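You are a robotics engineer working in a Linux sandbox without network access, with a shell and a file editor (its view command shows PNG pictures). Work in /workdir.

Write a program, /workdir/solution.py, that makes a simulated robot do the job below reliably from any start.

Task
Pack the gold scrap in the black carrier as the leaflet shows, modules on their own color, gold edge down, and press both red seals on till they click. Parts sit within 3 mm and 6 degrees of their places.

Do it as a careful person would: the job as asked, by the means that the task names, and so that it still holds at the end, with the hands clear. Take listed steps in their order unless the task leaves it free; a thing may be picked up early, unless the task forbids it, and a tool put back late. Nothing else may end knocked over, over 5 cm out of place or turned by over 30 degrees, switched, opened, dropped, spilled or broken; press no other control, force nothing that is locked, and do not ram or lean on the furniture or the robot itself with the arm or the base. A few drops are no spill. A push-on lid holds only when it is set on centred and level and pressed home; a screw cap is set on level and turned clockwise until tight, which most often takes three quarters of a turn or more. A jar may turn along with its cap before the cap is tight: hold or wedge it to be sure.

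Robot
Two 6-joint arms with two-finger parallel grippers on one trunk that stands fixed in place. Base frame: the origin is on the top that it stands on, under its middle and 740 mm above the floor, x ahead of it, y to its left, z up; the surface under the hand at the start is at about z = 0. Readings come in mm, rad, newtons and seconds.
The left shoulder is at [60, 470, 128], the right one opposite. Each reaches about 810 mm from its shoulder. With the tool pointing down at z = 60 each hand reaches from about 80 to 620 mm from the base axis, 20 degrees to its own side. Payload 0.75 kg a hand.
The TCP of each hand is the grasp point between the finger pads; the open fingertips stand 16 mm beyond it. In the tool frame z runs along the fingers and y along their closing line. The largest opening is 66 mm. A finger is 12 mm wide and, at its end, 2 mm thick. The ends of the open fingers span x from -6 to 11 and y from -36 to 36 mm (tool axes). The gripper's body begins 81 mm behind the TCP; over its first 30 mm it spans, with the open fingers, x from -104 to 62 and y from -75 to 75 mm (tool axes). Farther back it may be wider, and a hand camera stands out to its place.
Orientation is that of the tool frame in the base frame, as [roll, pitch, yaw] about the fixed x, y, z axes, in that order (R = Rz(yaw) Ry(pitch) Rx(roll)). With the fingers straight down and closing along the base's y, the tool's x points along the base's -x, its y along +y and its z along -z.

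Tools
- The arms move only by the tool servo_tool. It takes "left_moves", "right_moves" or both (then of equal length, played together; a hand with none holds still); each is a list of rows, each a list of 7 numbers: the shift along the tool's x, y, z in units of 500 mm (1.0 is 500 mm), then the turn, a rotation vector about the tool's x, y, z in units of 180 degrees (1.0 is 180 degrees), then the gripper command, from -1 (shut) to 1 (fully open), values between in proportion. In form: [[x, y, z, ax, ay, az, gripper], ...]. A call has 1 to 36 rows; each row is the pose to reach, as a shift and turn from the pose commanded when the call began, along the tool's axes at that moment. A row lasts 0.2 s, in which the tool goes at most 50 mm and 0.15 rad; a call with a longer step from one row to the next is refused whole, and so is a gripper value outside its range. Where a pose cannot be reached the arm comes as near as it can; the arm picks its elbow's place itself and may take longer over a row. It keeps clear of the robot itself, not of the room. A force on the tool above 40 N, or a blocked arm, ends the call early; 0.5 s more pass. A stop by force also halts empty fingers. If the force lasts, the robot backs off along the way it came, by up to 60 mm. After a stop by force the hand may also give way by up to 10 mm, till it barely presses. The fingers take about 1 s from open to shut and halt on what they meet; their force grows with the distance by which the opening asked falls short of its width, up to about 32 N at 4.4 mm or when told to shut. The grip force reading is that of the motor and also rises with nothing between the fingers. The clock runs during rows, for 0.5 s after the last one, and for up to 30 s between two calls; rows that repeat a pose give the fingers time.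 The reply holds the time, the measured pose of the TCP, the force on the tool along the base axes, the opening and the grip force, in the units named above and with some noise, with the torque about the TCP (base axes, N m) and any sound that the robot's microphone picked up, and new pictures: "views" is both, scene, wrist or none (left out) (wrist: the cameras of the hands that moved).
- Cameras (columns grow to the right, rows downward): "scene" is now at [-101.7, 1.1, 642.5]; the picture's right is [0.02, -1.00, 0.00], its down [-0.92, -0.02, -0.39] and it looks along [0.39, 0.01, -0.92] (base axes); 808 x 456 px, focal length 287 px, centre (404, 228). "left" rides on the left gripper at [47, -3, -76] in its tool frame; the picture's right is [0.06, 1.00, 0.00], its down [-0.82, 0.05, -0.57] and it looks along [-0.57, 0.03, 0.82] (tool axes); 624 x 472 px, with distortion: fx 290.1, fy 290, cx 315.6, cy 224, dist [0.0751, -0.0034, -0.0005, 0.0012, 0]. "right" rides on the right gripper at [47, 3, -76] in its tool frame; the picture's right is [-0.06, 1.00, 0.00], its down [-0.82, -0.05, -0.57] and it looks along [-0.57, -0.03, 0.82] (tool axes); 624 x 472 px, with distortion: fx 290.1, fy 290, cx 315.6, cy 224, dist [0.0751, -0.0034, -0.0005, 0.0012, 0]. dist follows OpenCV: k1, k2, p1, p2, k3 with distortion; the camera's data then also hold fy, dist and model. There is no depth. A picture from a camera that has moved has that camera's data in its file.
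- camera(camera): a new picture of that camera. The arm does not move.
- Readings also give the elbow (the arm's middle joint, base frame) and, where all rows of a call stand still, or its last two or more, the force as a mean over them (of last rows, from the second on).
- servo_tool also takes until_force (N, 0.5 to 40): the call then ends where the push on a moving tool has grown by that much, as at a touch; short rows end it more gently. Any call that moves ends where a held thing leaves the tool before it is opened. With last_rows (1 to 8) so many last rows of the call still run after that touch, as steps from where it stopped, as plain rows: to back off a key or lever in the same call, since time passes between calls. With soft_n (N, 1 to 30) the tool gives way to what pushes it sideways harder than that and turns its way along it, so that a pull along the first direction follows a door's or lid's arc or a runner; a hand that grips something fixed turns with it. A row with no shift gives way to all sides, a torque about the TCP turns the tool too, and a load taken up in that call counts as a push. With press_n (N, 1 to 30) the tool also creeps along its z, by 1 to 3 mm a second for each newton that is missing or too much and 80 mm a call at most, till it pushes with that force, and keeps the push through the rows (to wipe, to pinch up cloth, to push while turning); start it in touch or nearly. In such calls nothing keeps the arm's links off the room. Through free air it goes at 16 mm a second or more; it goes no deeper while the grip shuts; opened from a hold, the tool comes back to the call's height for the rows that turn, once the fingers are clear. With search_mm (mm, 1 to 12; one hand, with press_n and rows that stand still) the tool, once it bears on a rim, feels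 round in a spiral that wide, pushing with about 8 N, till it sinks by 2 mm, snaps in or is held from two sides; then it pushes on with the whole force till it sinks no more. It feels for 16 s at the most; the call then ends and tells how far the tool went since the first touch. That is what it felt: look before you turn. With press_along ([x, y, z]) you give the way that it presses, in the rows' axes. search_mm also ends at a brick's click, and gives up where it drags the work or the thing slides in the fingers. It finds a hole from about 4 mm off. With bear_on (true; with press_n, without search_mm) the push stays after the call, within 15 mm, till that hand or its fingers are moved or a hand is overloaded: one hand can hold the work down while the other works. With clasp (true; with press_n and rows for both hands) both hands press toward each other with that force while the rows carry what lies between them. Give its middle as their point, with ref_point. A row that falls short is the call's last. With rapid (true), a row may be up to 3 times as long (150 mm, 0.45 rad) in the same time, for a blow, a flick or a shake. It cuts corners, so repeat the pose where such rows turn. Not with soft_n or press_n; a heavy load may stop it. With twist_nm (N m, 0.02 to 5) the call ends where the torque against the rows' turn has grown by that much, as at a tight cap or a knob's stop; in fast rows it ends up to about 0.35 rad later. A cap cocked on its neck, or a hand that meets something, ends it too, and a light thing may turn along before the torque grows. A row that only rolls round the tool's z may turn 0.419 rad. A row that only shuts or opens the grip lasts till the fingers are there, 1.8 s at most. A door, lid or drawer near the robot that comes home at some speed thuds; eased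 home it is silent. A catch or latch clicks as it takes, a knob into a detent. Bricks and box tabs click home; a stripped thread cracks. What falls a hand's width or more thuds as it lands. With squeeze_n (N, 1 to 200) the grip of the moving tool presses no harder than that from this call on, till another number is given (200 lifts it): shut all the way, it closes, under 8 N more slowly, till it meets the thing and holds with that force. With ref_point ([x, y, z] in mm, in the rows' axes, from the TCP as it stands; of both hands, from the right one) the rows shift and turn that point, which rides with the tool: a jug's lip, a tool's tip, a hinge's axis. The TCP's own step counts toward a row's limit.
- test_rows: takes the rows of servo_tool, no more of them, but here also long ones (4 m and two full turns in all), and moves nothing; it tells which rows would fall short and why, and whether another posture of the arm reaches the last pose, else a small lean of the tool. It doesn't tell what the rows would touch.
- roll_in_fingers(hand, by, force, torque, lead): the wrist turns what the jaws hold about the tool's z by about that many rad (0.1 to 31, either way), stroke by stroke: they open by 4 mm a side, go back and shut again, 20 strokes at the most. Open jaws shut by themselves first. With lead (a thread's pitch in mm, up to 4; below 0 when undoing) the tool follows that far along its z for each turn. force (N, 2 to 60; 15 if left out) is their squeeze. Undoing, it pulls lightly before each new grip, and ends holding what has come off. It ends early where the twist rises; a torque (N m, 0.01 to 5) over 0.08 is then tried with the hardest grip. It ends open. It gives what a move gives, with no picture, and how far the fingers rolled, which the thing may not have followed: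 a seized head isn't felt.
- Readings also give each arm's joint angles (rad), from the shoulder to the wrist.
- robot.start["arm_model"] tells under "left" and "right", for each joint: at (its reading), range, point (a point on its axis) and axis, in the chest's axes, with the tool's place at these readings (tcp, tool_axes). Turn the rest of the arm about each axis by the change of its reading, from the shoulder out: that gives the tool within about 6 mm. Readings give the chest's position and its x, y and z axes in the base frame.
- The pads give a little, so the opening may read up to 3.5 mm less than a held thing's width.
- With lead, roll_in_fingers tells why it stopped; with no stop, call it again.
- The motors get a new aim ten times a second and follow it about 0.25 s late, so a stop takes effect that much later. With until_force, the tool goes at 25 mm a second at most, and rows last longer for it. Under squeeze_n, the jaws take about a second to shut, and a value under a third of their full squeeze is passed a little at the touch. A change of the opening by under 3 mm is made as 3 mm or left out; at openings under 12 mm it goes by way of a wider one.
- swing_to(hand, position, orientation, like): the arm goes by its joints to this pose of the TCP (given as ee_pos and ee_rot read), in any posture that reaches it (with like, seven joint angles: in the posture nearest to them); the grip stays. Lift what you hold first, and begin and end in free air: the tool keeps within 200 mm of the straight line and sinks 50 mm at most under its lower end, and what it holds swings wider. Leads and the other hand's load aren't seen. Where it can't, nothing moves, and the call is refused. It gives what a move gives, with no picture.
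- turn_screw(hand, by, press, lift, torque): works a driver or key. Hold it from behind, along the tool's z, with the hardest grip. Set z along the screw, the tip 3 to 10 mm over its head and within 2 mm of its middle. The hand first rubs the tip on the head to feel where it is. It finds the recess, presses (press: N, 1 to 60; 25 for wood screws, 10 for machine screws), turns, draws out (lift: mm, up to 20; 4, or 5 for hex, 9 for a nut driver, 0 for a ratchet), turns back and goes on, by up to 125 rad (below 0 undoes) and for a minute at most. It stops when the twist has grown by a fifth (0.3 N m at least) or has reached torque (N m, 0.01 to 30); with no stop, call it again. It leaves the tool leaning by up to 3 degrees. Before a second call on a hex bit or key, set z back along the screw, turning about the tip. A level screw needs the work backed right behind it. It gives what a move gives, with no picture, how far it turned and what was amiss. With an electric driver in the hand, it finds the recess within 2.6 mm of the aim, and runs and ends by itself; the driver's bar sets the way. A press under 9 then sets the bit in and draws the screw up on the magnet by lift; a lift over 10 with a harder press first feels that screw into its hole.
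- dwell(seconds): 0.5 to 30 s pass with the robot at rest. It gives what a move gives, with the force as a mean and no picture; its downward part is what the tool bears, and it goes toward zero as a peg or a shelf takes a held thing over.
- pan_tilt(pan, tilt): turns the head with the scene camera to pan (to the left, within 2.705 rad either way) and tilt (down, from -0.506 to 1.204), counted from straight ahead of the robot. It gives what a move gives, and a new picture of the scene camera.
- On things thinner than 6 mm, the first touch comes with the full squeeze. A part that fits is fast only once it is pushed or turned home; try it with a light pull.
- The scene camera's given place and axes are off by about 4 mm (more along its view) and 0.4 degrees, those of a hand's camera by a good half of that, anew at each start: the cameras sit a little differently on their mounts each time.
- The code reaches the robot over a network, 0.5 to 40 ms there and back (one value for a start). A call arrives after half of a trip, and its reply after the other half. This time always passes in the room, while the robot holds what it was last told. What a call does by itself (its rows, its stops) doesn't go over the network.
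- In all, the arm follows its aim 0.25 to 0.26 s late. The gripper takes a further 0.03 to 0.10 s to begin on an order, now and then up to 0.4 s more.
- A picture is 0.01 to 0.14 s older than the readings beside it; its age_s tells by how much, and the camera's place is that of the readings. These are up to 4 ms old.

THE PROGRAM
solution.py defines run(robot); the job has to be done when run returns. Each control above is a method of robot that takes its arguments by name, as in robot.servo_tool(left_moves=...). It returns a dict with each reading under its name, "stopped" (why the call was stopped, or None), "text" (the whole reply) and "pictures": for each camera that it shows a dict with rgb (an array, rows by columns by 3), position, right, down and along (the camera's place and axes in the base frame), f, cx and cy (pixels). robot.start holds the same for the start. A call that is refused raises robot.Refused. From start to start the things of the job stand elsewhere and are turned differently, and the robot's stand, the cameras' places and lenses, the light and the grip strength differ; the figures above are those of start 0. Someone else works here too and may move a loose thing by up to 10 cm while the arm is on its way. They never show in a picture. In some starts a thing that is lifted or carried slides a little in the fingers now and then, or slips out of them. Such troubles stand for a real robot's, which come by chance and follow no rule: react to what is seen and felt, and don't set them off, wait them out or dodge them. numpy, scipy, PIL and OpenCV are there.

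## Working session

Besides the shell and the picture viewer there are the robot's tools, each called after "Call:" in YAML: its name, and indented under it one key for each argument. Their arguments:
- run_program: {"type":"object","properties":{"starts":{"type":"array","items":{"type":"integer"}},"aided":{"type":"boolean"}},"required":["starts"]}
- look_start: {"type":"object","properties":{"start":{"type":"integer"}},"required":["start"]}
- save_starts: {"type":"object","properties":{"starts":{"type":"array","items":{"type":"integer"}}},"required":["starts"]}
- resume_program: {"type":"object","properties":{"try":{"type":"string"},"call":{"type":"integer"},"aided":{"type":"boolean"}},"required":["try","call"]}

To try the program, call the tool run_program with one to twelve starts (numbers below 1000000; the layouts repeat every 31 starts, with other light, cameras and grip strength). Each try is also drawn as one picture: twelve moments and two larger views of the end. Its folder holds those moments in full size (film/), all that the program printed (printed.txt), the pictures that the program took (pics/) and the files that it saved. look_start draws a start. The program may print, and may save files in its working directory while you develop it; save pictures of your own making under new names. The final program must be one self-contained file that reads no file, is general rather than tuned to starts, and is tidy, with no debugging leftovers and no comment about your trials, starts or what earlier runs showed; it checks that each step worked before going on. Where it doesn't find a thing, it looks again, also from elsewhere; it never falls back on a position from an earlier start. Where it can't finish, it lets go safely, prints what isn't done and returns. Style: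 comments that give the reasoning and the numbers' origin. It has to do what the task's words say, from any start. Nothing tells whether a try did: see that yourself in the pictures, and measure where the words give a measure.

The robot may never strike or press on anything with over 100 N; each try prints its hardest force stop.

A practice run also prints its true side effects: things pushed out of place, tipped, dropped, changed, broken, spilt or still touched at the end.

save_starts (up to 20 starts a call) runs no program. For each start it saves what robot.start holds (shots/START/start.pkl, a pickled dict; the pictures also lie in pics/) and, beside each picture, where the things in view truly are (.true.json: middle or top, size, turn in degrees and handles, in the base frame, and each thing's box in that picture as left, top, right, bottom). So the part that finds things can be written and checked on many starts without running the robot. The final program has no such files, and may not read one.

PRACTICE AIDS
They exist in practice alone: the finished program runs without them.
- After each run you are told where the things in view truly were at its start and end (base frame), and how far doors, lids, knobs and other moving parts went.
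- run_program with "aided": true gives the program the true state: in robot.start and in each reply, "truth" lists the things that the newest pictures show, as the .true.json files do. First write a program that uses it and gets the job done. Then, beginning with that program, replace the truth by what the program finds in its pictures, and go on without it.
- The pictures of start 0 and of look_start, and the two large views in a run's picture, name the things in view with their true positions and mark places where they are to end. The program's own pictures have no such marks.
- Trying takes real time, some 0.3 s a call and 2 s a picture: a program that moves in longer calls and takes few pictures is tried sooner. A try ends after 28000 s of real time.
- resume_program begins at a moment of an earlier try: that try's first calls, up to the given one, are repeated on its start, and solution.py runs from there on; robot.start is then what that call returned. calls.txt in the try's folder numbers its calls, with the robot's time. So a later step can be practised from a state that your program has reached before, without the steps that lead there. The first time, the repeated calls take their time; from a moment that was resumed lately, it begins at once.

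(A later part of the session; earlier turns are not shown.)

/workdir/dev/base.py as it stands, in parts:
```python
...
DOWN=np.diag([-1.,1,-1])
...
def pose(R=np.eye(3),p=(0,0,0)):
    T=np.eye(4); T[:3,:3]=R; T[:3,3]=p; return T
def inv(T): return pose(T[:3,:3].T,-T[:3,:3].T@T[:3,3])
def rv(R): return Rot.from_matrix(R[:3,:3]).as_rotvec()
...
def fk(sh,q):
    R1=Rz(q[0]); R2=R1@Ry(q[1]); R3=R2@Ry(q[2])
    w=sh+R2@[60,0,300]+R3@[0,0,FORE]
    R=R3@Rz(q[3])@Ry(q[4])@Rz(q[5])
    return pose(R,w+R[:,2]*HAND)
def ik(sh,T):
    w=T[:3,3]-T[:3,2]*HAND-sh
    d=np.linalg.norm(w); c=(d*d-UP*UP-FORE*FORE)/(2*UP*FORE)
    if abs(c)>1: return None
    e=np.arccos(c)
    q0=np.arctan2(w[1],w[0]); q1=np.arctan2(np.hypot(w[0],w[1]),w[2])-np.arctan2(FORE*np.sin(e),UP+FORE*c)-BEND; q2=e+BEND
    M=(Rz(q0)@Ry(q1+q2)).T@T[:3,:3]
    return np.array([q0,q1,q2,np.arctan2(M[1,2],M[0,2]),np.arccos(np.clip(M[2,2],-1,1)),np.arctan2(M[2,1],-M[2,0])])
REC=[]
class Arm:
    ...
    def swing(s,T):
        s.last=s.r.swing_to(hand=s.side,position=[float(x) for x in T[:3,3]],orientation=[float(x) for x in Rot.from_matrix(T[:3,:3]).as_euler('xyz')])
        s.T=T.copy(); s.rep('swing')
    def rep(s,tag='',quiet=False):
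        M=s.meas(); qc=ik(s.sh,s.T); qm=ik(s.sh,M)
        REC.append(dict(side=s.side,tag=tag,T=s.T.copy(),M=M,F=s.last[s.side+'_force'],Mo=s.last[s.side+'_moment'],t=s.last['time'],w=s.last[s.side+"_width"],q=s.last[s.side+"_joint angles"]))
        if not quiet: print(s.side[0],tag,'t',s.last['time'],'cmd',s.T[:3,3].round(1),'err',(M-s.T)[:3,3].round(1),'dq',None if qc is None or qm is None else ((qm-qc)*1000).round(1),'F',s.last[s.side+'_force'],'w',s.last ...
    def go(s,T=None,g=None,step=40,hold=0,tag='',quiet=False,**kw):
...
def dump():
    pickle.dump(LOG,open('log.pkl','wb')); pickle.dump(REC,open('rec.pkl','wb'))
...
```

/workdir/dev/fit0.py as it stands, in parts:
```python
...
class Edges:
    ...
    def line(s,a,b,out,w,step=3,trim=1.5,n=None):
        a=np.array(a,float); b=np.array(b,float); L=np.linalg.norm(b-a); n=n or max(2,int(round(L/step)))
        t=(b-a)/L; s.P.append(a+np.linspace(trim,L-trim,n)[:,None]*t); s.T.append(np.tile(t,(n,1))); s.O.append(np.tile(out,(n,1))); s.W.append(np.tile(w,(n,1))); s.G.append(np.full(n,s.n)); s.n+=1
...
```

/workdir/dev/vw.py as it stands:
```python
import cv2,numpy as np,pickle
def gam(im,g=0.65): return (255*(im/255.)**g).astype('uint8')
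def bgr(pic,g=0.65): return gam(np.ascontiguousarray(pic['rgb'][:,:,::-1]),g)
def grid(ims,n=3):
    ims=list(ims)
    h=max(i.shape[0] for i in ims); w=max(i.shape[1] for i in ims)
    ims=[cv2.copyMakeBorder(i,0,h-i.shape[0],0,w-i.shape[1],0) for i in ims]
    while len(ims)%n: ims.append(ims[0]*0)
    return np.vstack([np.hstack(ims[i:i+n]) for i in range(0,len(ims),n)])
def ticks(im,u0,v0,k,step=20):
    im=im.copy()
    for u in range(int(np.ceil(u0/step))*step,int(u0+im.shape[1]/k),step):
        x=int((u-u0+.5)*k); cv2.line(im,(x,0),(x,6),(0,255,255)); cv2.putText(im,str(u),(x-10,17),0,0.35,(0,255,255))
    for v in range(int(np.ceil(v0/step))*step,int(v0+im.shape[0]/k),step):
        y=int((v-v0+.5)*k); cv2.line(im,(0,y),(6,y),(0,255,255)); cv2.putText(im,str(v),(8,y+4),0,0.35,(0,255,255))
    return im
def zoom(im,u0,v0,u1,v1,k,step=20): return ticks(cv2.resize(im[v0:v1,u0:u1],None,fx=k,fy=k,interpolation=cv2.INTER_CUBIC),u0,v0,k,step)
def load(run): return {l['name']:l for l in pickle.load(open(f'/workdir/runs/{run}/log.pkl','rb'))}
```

```bash
cd /workdir/dev; cat > t.py <<'E'
from vw import *
D=load('004_start8'); print(list(D))
cv2.imwrite('../v/a.png',grid([bgr(D[f'rk{i}']['pic']) for i in range(8)],3))
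cv2.imwrite('../v/b.png',grid([bgr(D[f'lid{i}']['pic']) for i in range(9)],3))
cv2.imwrite('../v/c.png',grid([bgr(D[n]['pic']) for n in ['bar0','bar1','bar2','bar3','bar4','cr0','cr4','cl3','cl9']],3))
E
python3 t.py; tail -60 ../runs/004_start8/solution.py | grep -n "def run" -A60
```

```text
['cl0', 'cl1', 'cl2', 'cl3', 'cl4', 'cl5', 'cl6', 'cl7', 'cl8', 'cl9', 'cl10', 'cl11', 'cl12', 'cl13', 'cl14', 'bar0', 'bar1', 'bar2', 'bar3', 'bar4', 'lid0', 'lid1', 'lid2', 'lid3', 'lid4', 'lid5', 'lid6', 'lid7', 'lid8', 'lid9', 'gl1', 'gl0.5', 'gl0', 'gl-0.5', 'gl-0.75', 'gl-1', 'cr0', 'cr1', 'cr2', 'cr3', 'cr4', 'cr5', 'cr6', 'cr7', 'cr8', 'cr9', 'rk0', 'rk1', 'rk2', 'rk3', 'rk4', 'rk5', 'rk6', 'rk7', 'gr1', 'gr0.5', 'gr0', 'gr-0.5', 'gr-0.75', 'gr-1', 's']
16:def run(robot):
17-    L=Arm(robot,'left'); R=Arm(robot,'right')
18-    R.swing(pose(DOWN,[300,-450,220])); print(R.last['text'])
19-    L.swing(pose(DOWN,[330,200,200]))
20-    rad=np.radians
21-    C=pose(Rz(rad(-102)),[197,30,0])
22-    def at(T,p): return (T@np.r_[p,1])[:3]
23-    def view(A,name,p,dist,yaw,pitch,zmin=75):
24-        T=aim(p,dist,rad(yaw),rad(pitch))
25-        while T[2,3]<zmin: dist+=5; T=aim(p,dist,rad(yaw),rad(pitch))
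26-        if not A.ok(T): print('skip',name); return
27-        U=A.T.copy(); U[2,3]=max(U[2,3],120); V=T.copy(); V[2,3]=max(V[2,3],120)
28-        A.go(U,quiet=True); A.go(V,quiet=True); A.go(T,tag=name,hold=1); snap(robot,A.side,name,A)
29-    k=0
30-    for X,Y,dist,yaw,pitch in [(0,0,300,-12,55),(0,0,260,-102,55),(-60,0,170,-12,55),(-60,70,130,-12,45),(-60,70,130,-12,25),(-60,-70,130,168,45),(-60,70,130,-102,40),(-20,0,130,-102,45),(-100,0,130,-102,25),(-140,0,130,-60,30),(-140,0,130,-12,55),(50,0,170,-102,50),(-60,70,130,-55,55),(-40,60,130,-102,65),(-30,0,130,-12,65)]:
31-        view(L,f'cl{k}',at(C,[X,Y,10]),dist,yaw,pitch); k+=1
32-    # bar, seal, lid
33-    for k,(p,dist,yaw,pitch,zm) in enumerate([((379,119,8),140,14,55,40),((379,119,8),150,-76,45,40),((379,119,8),140,-40,35,40),((451,4,8),130,-40,35,40),((451,4,8),130,-40,20,35)]):
34-        view(L,f'bar{k}',p,dist,yaw,pitch,zm)
35-    D=pose(Rz(rad(-169)),[330,382,0])
36-    for k,(X,Y,dist,yaw,pitch) in enumerate([(0,0,330,11,55),(0,0,280,-79,55),(0,0,280,101,45),(0,0,170,11,55),(0,0,170,101,30),(-150,0,170,11,55),(-150,0,170,101,45),(150,0,170,11,45),(150,0,170,-79,45),(-150,0,170,-79,35)]):
37-        view(L,f'lid{k}',at(D,[X,Y,30]),dist,yaw,pitch,105)
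38-    L.go(pose(DOWN,[330,382,200]))
39-    for g in (1,0.5,0,-0.5,-0.75,-1,1):
40-        L.go(g=g,hold=3); snap(robot,'left',f'gl{g}',L)
41-    # friction data
42-    rng=np.random.default_rng(0)
43-    for base in ([300,300,150],[250,0,120]):
44-        L.go(pose(DOWN,base),hold=1,tag='base')
45-        q0=ik(L.sh,L.T)
46-        for j in range(6):
47-            for d in (0.03,0.035,0.03,0.025,0.02,0.01,0.0,-0.03,0.0):
48-                q=q0.copy(); q[j]+=d*(1 if j<3 else 2)
49-                L.go(fk(L.sh,q),tag=f'j{j}',quiet=True)
50-    L.go(pose(DOWN,[300,400,220]))
51-    k=0
52-    for X,Y,dist,yaw,pitch in [(60,0,250,78,55),(50,0,150,78,55),(100,0,130,78,40),(100,0,130,78,22),(50,40,130,-12,55),(105,40,130,-12,55),(105,-40,130,-12,35),(150,0,130,30,35),(80,-40,130,168,50),(75,0,150,30,65)]:
53-        view(R,f'cr{k}',at(C,[X,Y,10]),dist,yaw,pitch,60); k+=1
54-    for k,(p,dist,yaw,pitch) in enumerate([((285,-270,30),230,0,55),((285,-335,20),170,90,30),((285,-335,20),170,60,40),((340,-300,20),130,0,55),((430,-312,20),130,0,55),((430,-383,20),130,0,30),((430,-383,20),130,90,20),((430,-245,20),130,0,55)]):
55-        view(R,f'rk{k}',p,dist,yaw,pitch,62)
56-    R.go(pose(DOWN,[330,-480,200]))
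57-    for g in (1,0.5,0,-0.5,-0.75,-1,1):
58-        R.go(g=g,hold=3); snap(robot,'right',f'gr{g}',R)
59-    snap(robot,'scene','s')
60-    dump()
```

View /workdir/v/a.png

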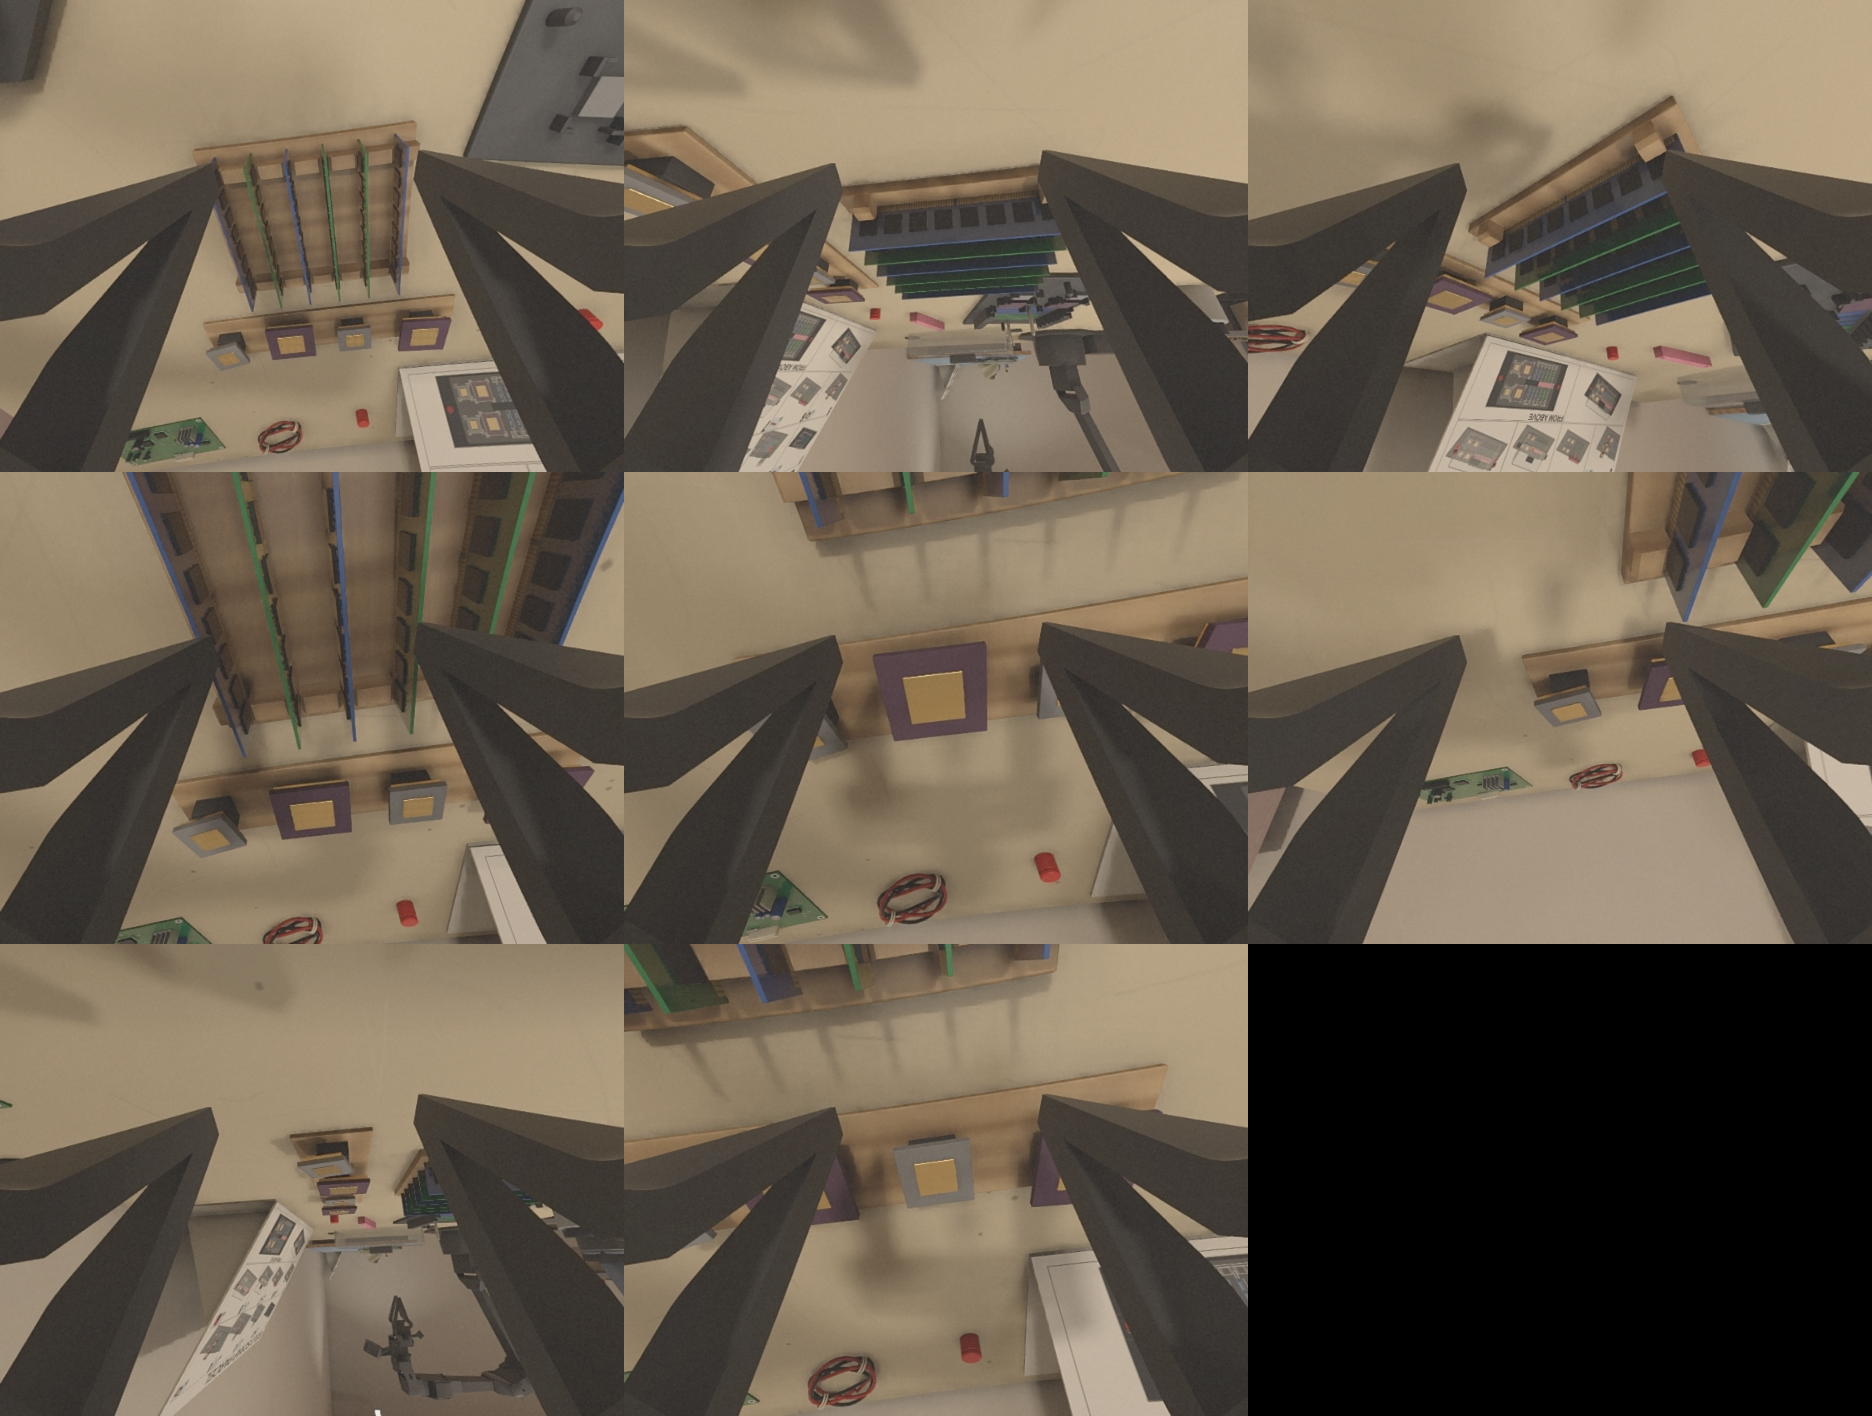

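View /workdir/v/b.png

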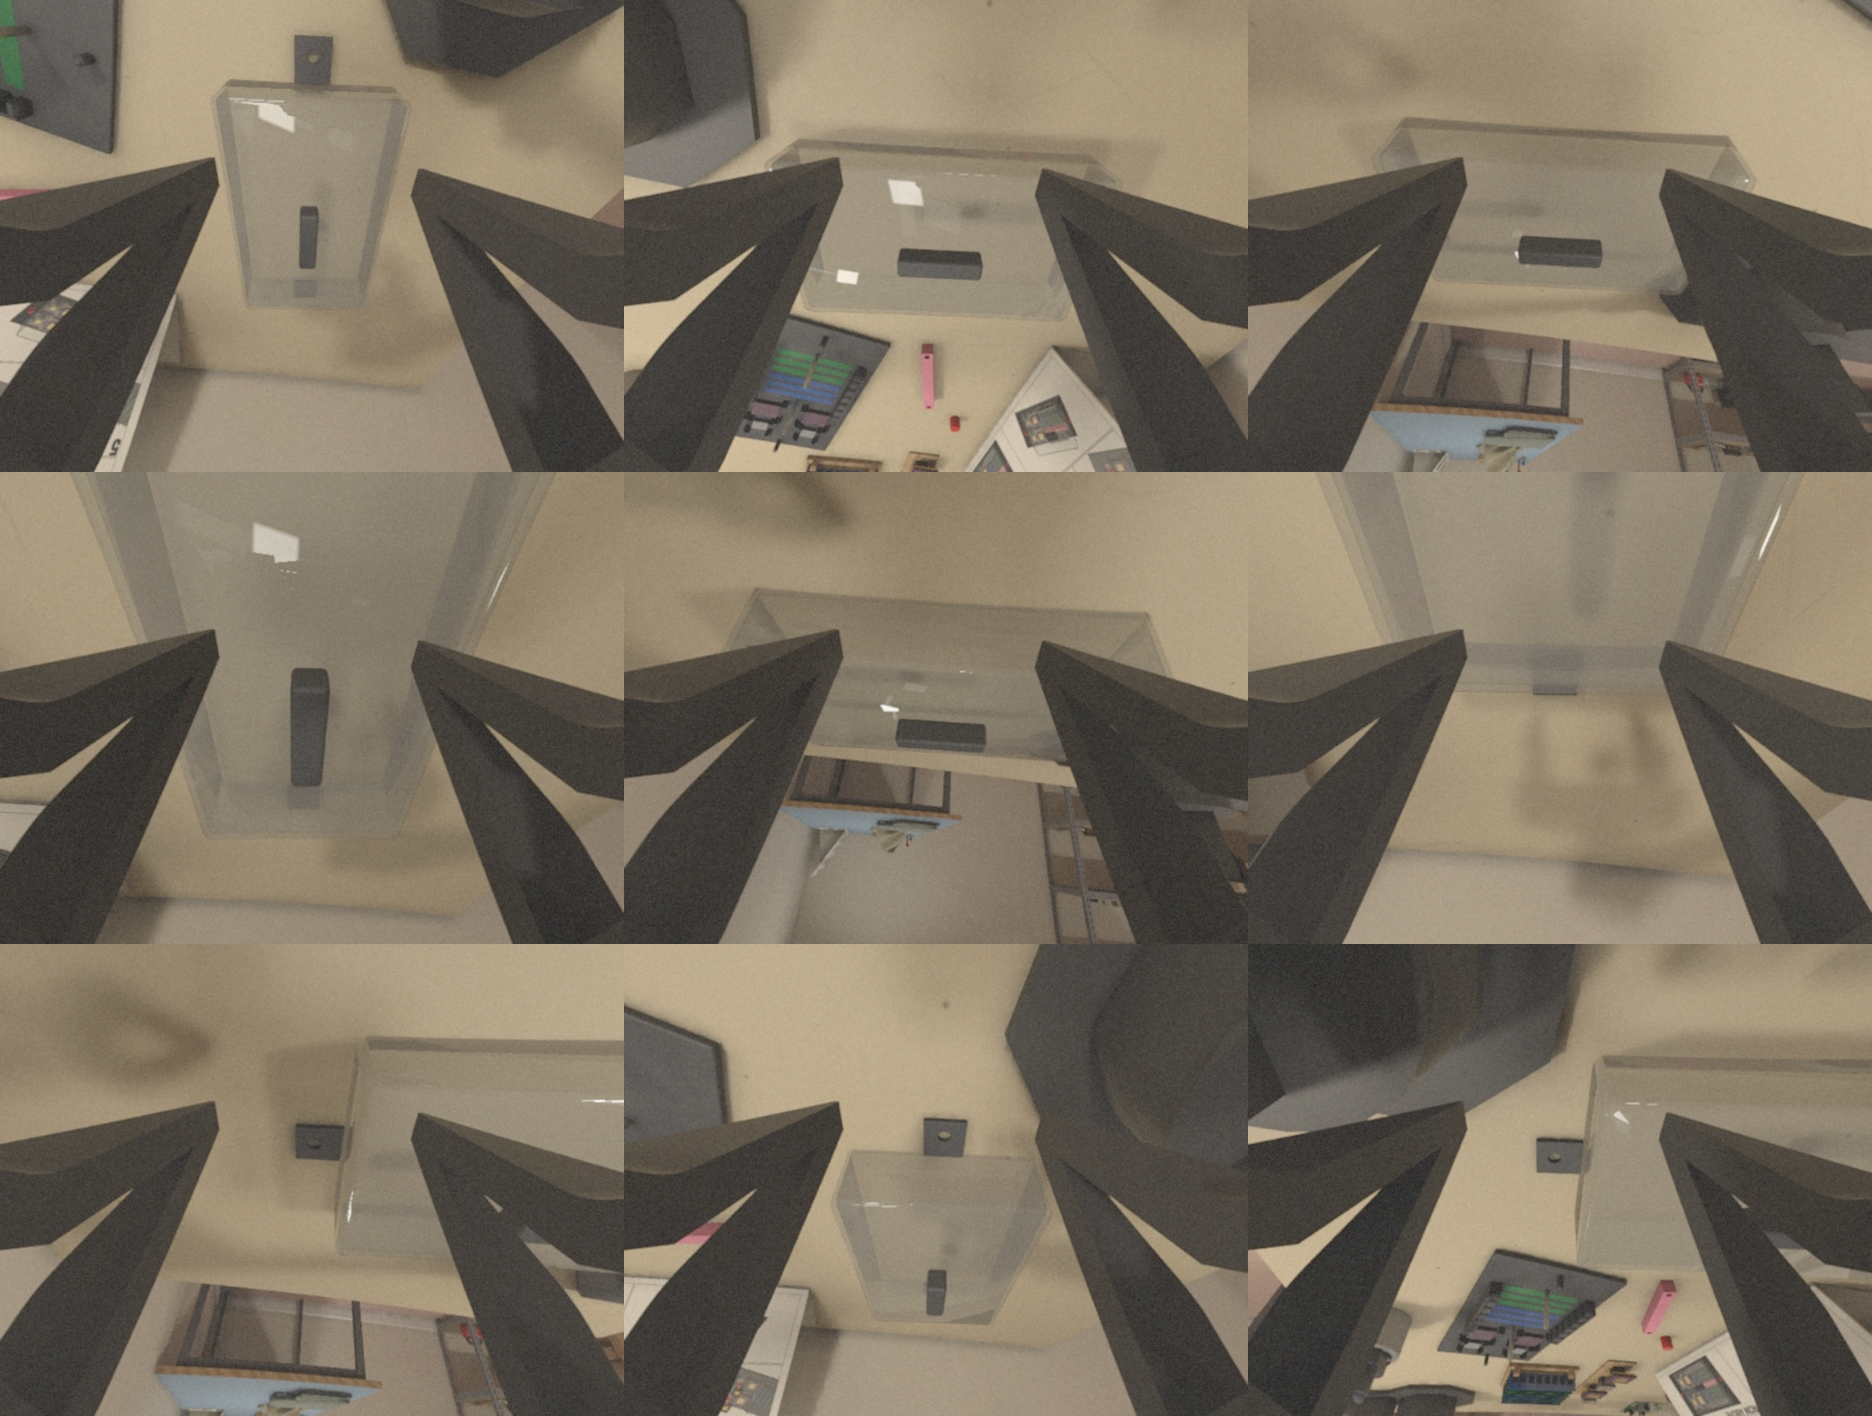

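View /workdir/v/c.png

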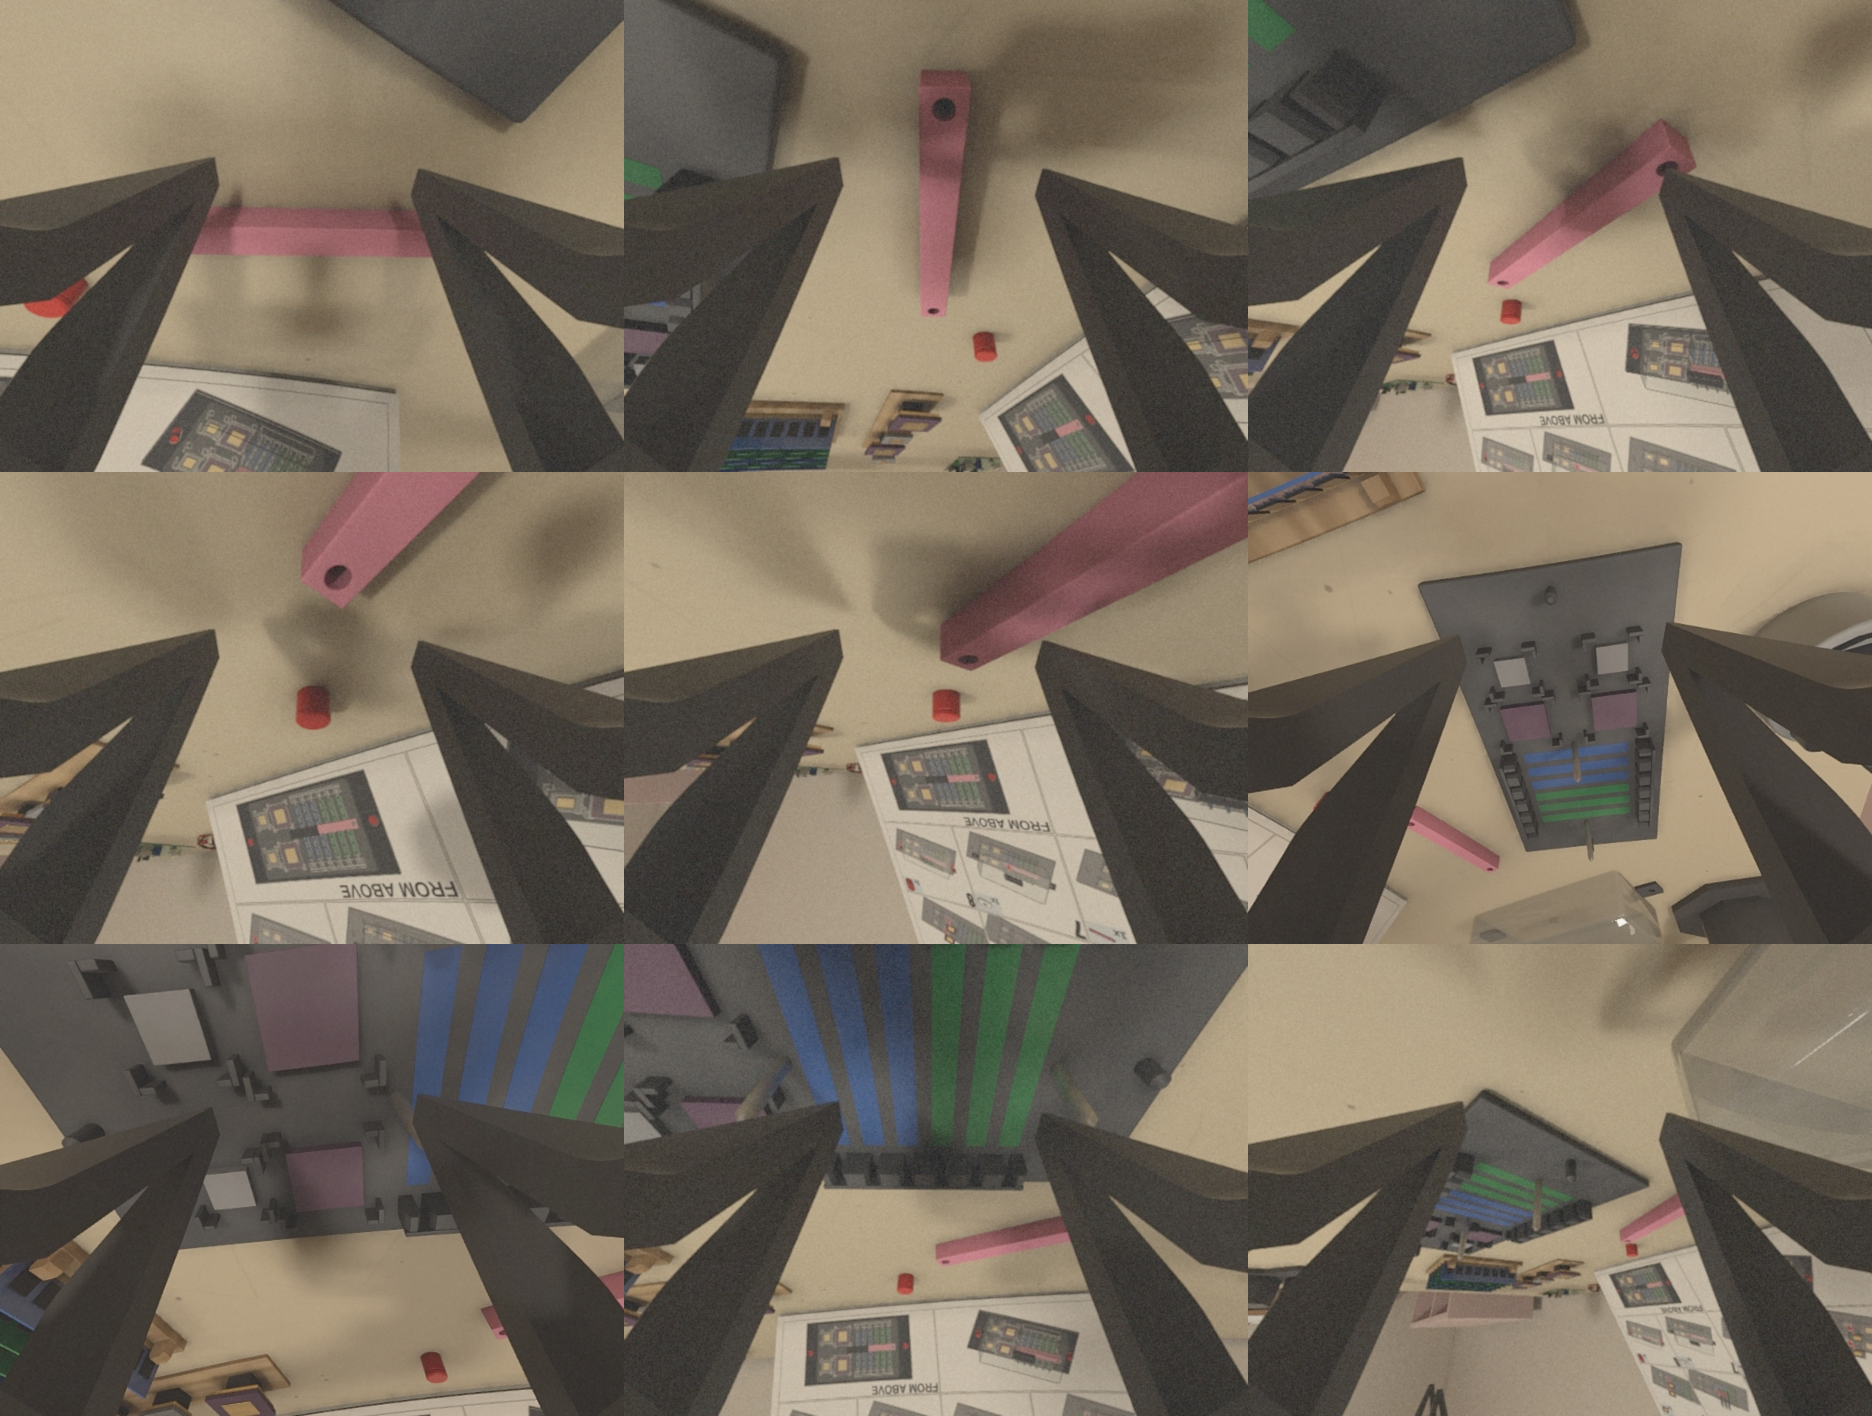

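```bash
cd /workdir; cat dev/base.py > solution.py; cat >> solution.py <<'E'
def both(robot,L,R,TL,TR,n=1,hold=0,tag=''):
    kw={}
    for A,T in ((L,TL),(R,TR)):
        D=inv(A.T)@T; d=D[:3,3]; w=rv(D)
        rows=[[*(d*k/n/500),*(w*k/n/np.pi),A.g] for k in range(1,n+1)]; rows+=[rows[-1]]*hold
        kw[A.side+'_moves']=[[float(x) for x in r] for r in rows]; A.T=T
    r=robot.servo_tool(**kw)
    for A in (L,R): A.last=r; A.rep(tag,True)
def run(robot):
    R=Arm(robot,'right'); L=Arm(robot,'left'); L.swing(pose(DOWN,[300,200,150]))
    R.swing(pose(DOWN,[300,-300,200])); R.go(pose(DOWN,[250,-30,150]))
    qL=ik(L.sh,L.T); qR=ik(R.sh,R.T)
    sg=np.array([1,1,-1,1,1,1])
    d=0
    for step,n in ((.001,50),(-.001,60),(.004,20),(-.004,20)):
        for i in range(n):
            d+=step
            both(robot,L,R,fk(L.sh,qL+sg*d),fk(R.sh,qR+sg*d*[1,.7,1,1,1,1]),tag='ramp')
    pickle.dump(REC,open('rec.pkl','wb'))
E
```

```text
(no output)
```

Call:
run_program:
  starts: [8]

```text
start 8: the program ran to its end; ended at 115 s after 153 calls; force stops 0; side effects: none; picture: runs/007_start8/film.png
truly, at the start (base frame, mm): shipping carrier middle [197.0, 30.0, 26.0], turned -102.0 degrees; memory module middle [285.0, -231.0, 23.0], turned -90.0 degrees; memory module middle [285.0, -309.0, 23.0], turned -90.0 degrees; memory module middle [285.0, -257.0, 23.0], turned -90.0 degrees; memory module middle [285.0, -335.0, 23.0], turned -90.0 degrees; memory module middle [285.0, -205.0, 23.0], turned -90.0 degrees; memory module middle [285.0, -283.0, 23.0], turned -90.0 degrees; large ceramic chip middle [435.0, -172.0, 20.0], turned -94.0 degrees; large ceramic chip middle [425.0, -312.0, 20.0], turned -92.0 degrees; small ceramic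 chip middle [430.0, -245.0, 20.0], turned -90.0 degrees; small ceramic chip middle [436.0, -383.0, 20.0], turned -78.0 degrees; keeper bar middle [379.0, 119.0, 8.0], turned -76.0 degrees; carrier lid middle [330.0, 382.0, 37.0], turned -169.0 degrees; press seal middle [451.0, 4.0, 9.0], turned -109.0 degrees; press seal middle [633.0, -241.0, 9.0], turned -82.0 degrees; packing leaflet middle [619.0, 20.0, 133.0], turned -90.0 degrees
truly, at the end (base frame, mm): shipping carrier middle [197.0, 30.0, 26.0], turned -102.0 degrees; memory module middle [285.0, -231.0, 23.0], turned -90.0 degrees; memory module middle [285.0, -309.0, 23.0], turned -90.0 degrees; memory module middle [285.0, -257.0, 23.0], turned -90.0 degrees; memory module middle [285.0, -335.0, 23.0], turned -90.0 degrees; memory module middle [285.0, -205.0, 23.0], turned -90.0 degrees; memory module middle [285.0, -283.0, 23.0], turned -90.0 degrees; large ceramic chip middle [435.0, -172.0, 20.0], turned -94.0 degrees; large ceramic chip middle [425.0, -312.0, 20.0], turned -92.0 degrees; small ceramic chip middle [430.0, -245.0, 20.0], turned -90.0 degrees; small ceramic chip middle [436.0, -383.0, 20.0], turned -78.0 degrees; keeper bar middle [379.0, 119.0, 8.0], turned -76.0 degrees; carrier lid middle [330.0, 382.0, 37.0], turned -169.0 degrees; press seal middle [451.0, 4.0, 9.0], turned -109.0 degrees; press seal middle [633.0, -241.0, 9.0], turned -82.0 degrees; packing leaflet middle [619.0, 20.0, 133.0], turned -90.0 degrees
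l swing t 1.7 cmd [300. 200. 150.] err [-1.3 -1.7 -8.3] dq [-4.3 24.7 -2.2 -2.8  3.2 -5. ] F [2.0, -1.5, 0.3] w 66.0 0.0
r swing t 2.9 cmd [ 300. -300.  200.] err [ 0.4  1.6 -5.6] dq [ 5.6 19.   0.  -2.9  0.3  5.5] F [2.0, 1.8, 0.7] w 66.0 0.1
r  t 4.8 cmd [250. -30. 150.] err [-2.3 -2.  -9.6] dq [ 3.9 11.  14.7 -2.6 -2.2 -2.6] F [-1.2, -2.5, -1.4] w 66.0 0.0
```

```bash
cd /workdir/dev; cat >> vw.py <<'E'
def plot(series,w=600,h=260,title='',xlim=None,ylim=None,lines=True):
    im=np.full((h,w,3),255,np.uint8); A=np.vstack([np.c_[s[0],s[1]] for s in series])
    xl=xlim or (A[:,0].min(),A[:,0].max()+1e-9); yl=ylim or (A[:,1].min(),A[:,1].max()+1e-9)
    f=lambda x,y:(int(35+(x-xl[0])/(xl[1]-xl[0])*(w-45)),int(h-18-(y-yl[0])/(yl[1]-yl[0])*(h-36)))
    def tk(l):
        s=10**np.floor(np.log10((l[1]-l[0])/4)); s*=1 if (l[1]-l[0])/s<9 else 2 if (l[1]-l[0])/s<18 else 5
        return np.arange(np.ceil(l[0]/s)*s,l[1]+1e-9,s)
    for x in tk(xl): cv2.line(im,f(x,yl[0]),f(x,yl[1]),(225,)*3); cv2.putText(im,f'{x:.4g}',(f(x,0)[0]-8,h-4),0,.35,(0,0,0))
    for y in tk(yl): cv2.line(im,f(xl[0],y),f(xl[1],y),(225,)*3 if abs(y)>1e-9 else (120,)*3); cv2.putText(im,f'{y:.3g}',(2,f(0,y)[1]+4),0,.35,(0,0,0))
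    for s,c in zip(series,[(255,0,0),(0,0,255),(0,150,0),(0,150,200),(200,0,200),(0,0,0)]*5):
        P=[f(x,y) for x,y in zip(s[0],s[1])]
        for p in P: cv2.circle(im,p,2,c,-1)
        if lines:
            for a,b in zip(P,P[1:]): cv2.line(im,a,b,c)
    cv2.putText(im,title,(40,12),0,.45,(0,100,0)); return im
E
cat > t.py <<'E'
from base import *; from vw import *
R=pickle.load(open('/workdir/runs/007_start8/rec.pkl','rb'))
ims=[]
for j in range(6):
  for side in ('left','right'):
    sh=np.array([60,470. if side=='left' else -470.,128]); S=[r for r in R if r['side']==side and r['tag']=='ramp']
    qc=np.array([ik(sh,r['T']) for r in S])*1e3; qm=np.array([ik(sh,r['M']) for r in S])*1e3
    qr=np.array([np.array(r['q'])[[0,1,3,4,5,6]]*([-1,1,1,-1,1,-1] if side=='left' else 1) for r in S])*1e3
    t=np.arange(len(S))
    ims.append(plot([(t,(qc-qc[0])[:,j]),(t,(qm-qc[0])[:,j]),(t,(qr-qc[0])[:,j]),(t,(qc-qm)[:,j])],900,300,f'{side} j{j}'))
cv2.imwrite('../v/a.png',grid(ims,2))
E
python3 t.py
```

```text
(no output)
```

View /workdir/v/a.png

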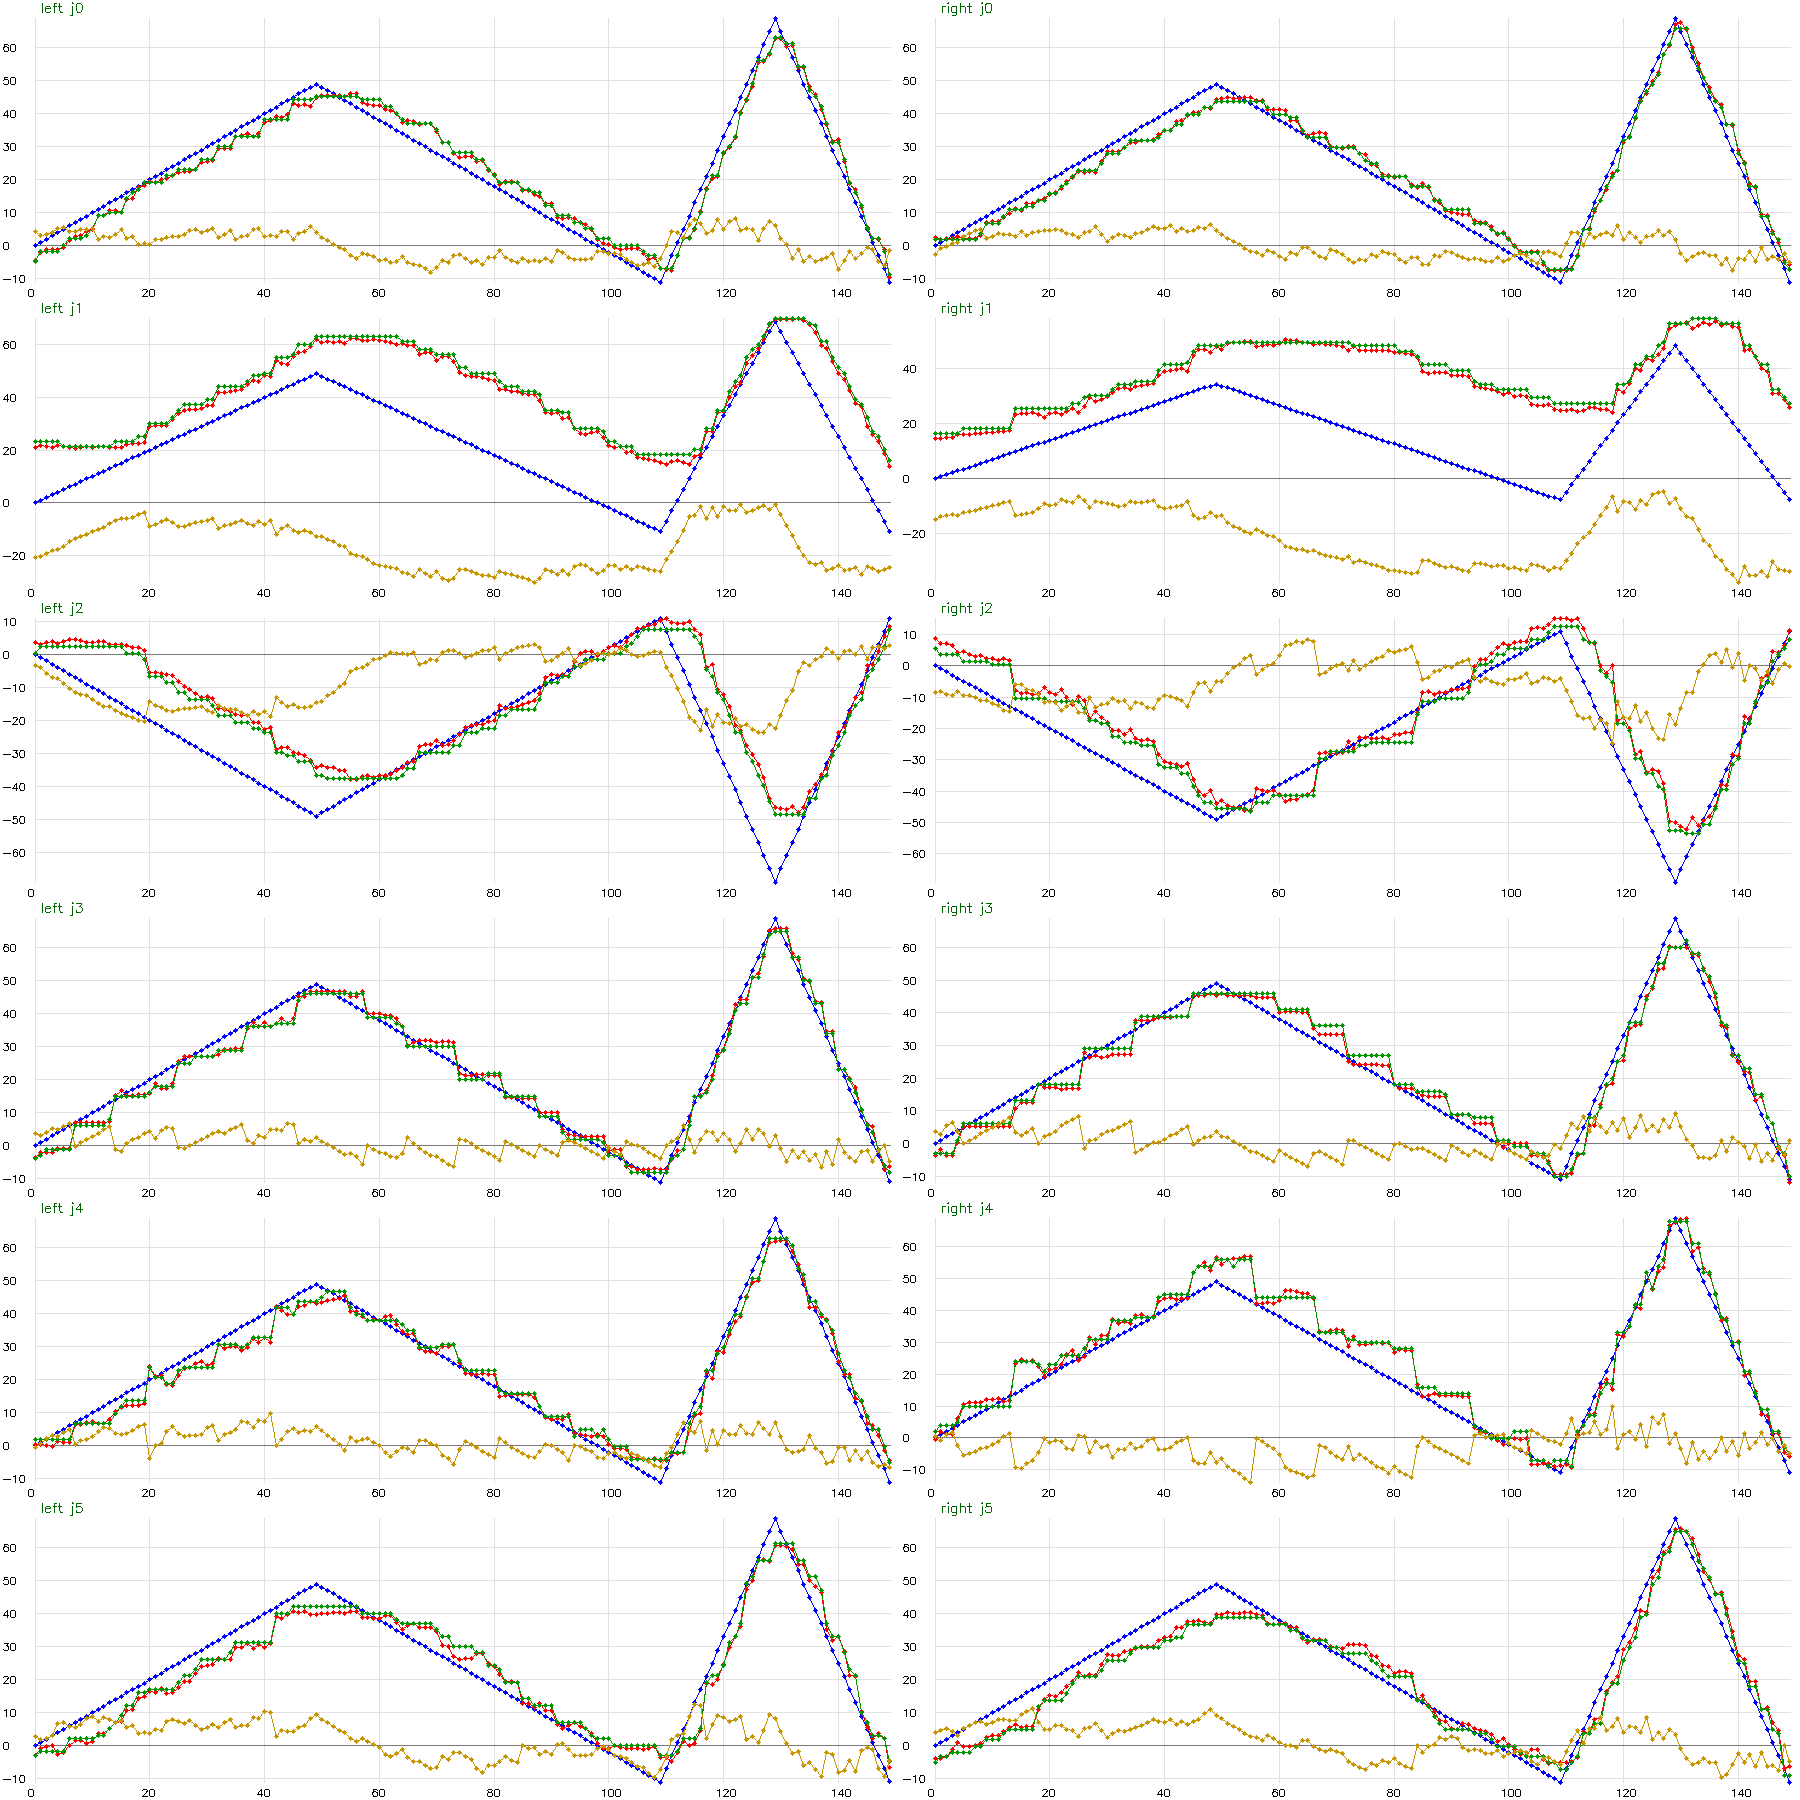

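```bash
cd /workdir; cat dev/base.py > solution.py; cat >> solution.py <<'E'
def both(robot,L,R,PL,PR,tag=''):
    kw={}
    for A,P in ((L,PL),(R,PR)):
        rows=[]
        for T in P:
            D=inv(A.T)@T; rows.append([float(x) for x in (*(D[:3,3]/500),*(rv(D)/np.pi),A.g)])
        kw[A.side+'_moves']=rows; A.T=P[-1]
    r=robot.servo_tool(**kw)
    for A in (L,R): A.last=r; A.rep(tag,True)
def up(T,h): U=T.copy(); U[2,3]+=h; return U
def run(robot):
    R=Arm(robot,'right'); L=Arm(robot,'left'); L.swing(pose(DOWN,[250,160,150]))
    R.swing(pose(DOWN,[300,-300,200])); R.go(pose(DOWN,[300,-50,150])); L.go(pose(DOWN,[250,160,100])); R.go(pose(DOWN,[300,-50,100]))
    B={A:A.T.copy() for A in (L,R)}
    rng=np.random.default_rng(0)
    def prof(k,A):
        T=B[A].copy(); T[:3,3]+=rng.uniform(-1.5,1.5,3); T[:3,:3]=Rot.from_rotvec(rng.uniform(-.005,.005,3)).as_matrix()@T[:3,:3]
        S=lambda h,a=1:fk(A.sh,ik(A.sh,up(T,h))+a*np.array([.018,0,0,.025,.025,.03]))
        return [[up(T,15)]*3+[T]*2,
                [up(T,15)]*2+[up(T,h) for h in (12,9,6,3,0)],
                [S(20)]*2+[up(T,12)]*3+[T]*2,
                [S(20)]*2+[up(T,12)]*2+[up(T,h) for h in (9,6,3,0)],
                [S(20)]*3+[T]*2,
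                [S(20)]*3+[S(10,.5),T,T],
                [up(T,25)]*2+[S(20,-1),S(20,1),S(20,-.7),S(20,.5),S(20,-.3),S(20,.15),up(T,20),up(T,10),T,T],
                [up(T,15)]*2+[up(T,h) for h in np.arange(14,-1,-1.)]][k]
    for k in range(8):
        for i in range(14): both(robot,L,R,prof(k,L),prof(k,R),tag=f'p{k}')
    pickle.dump(REC,open('rec.pkl','wb'))
E
```

```text
(no output)
```

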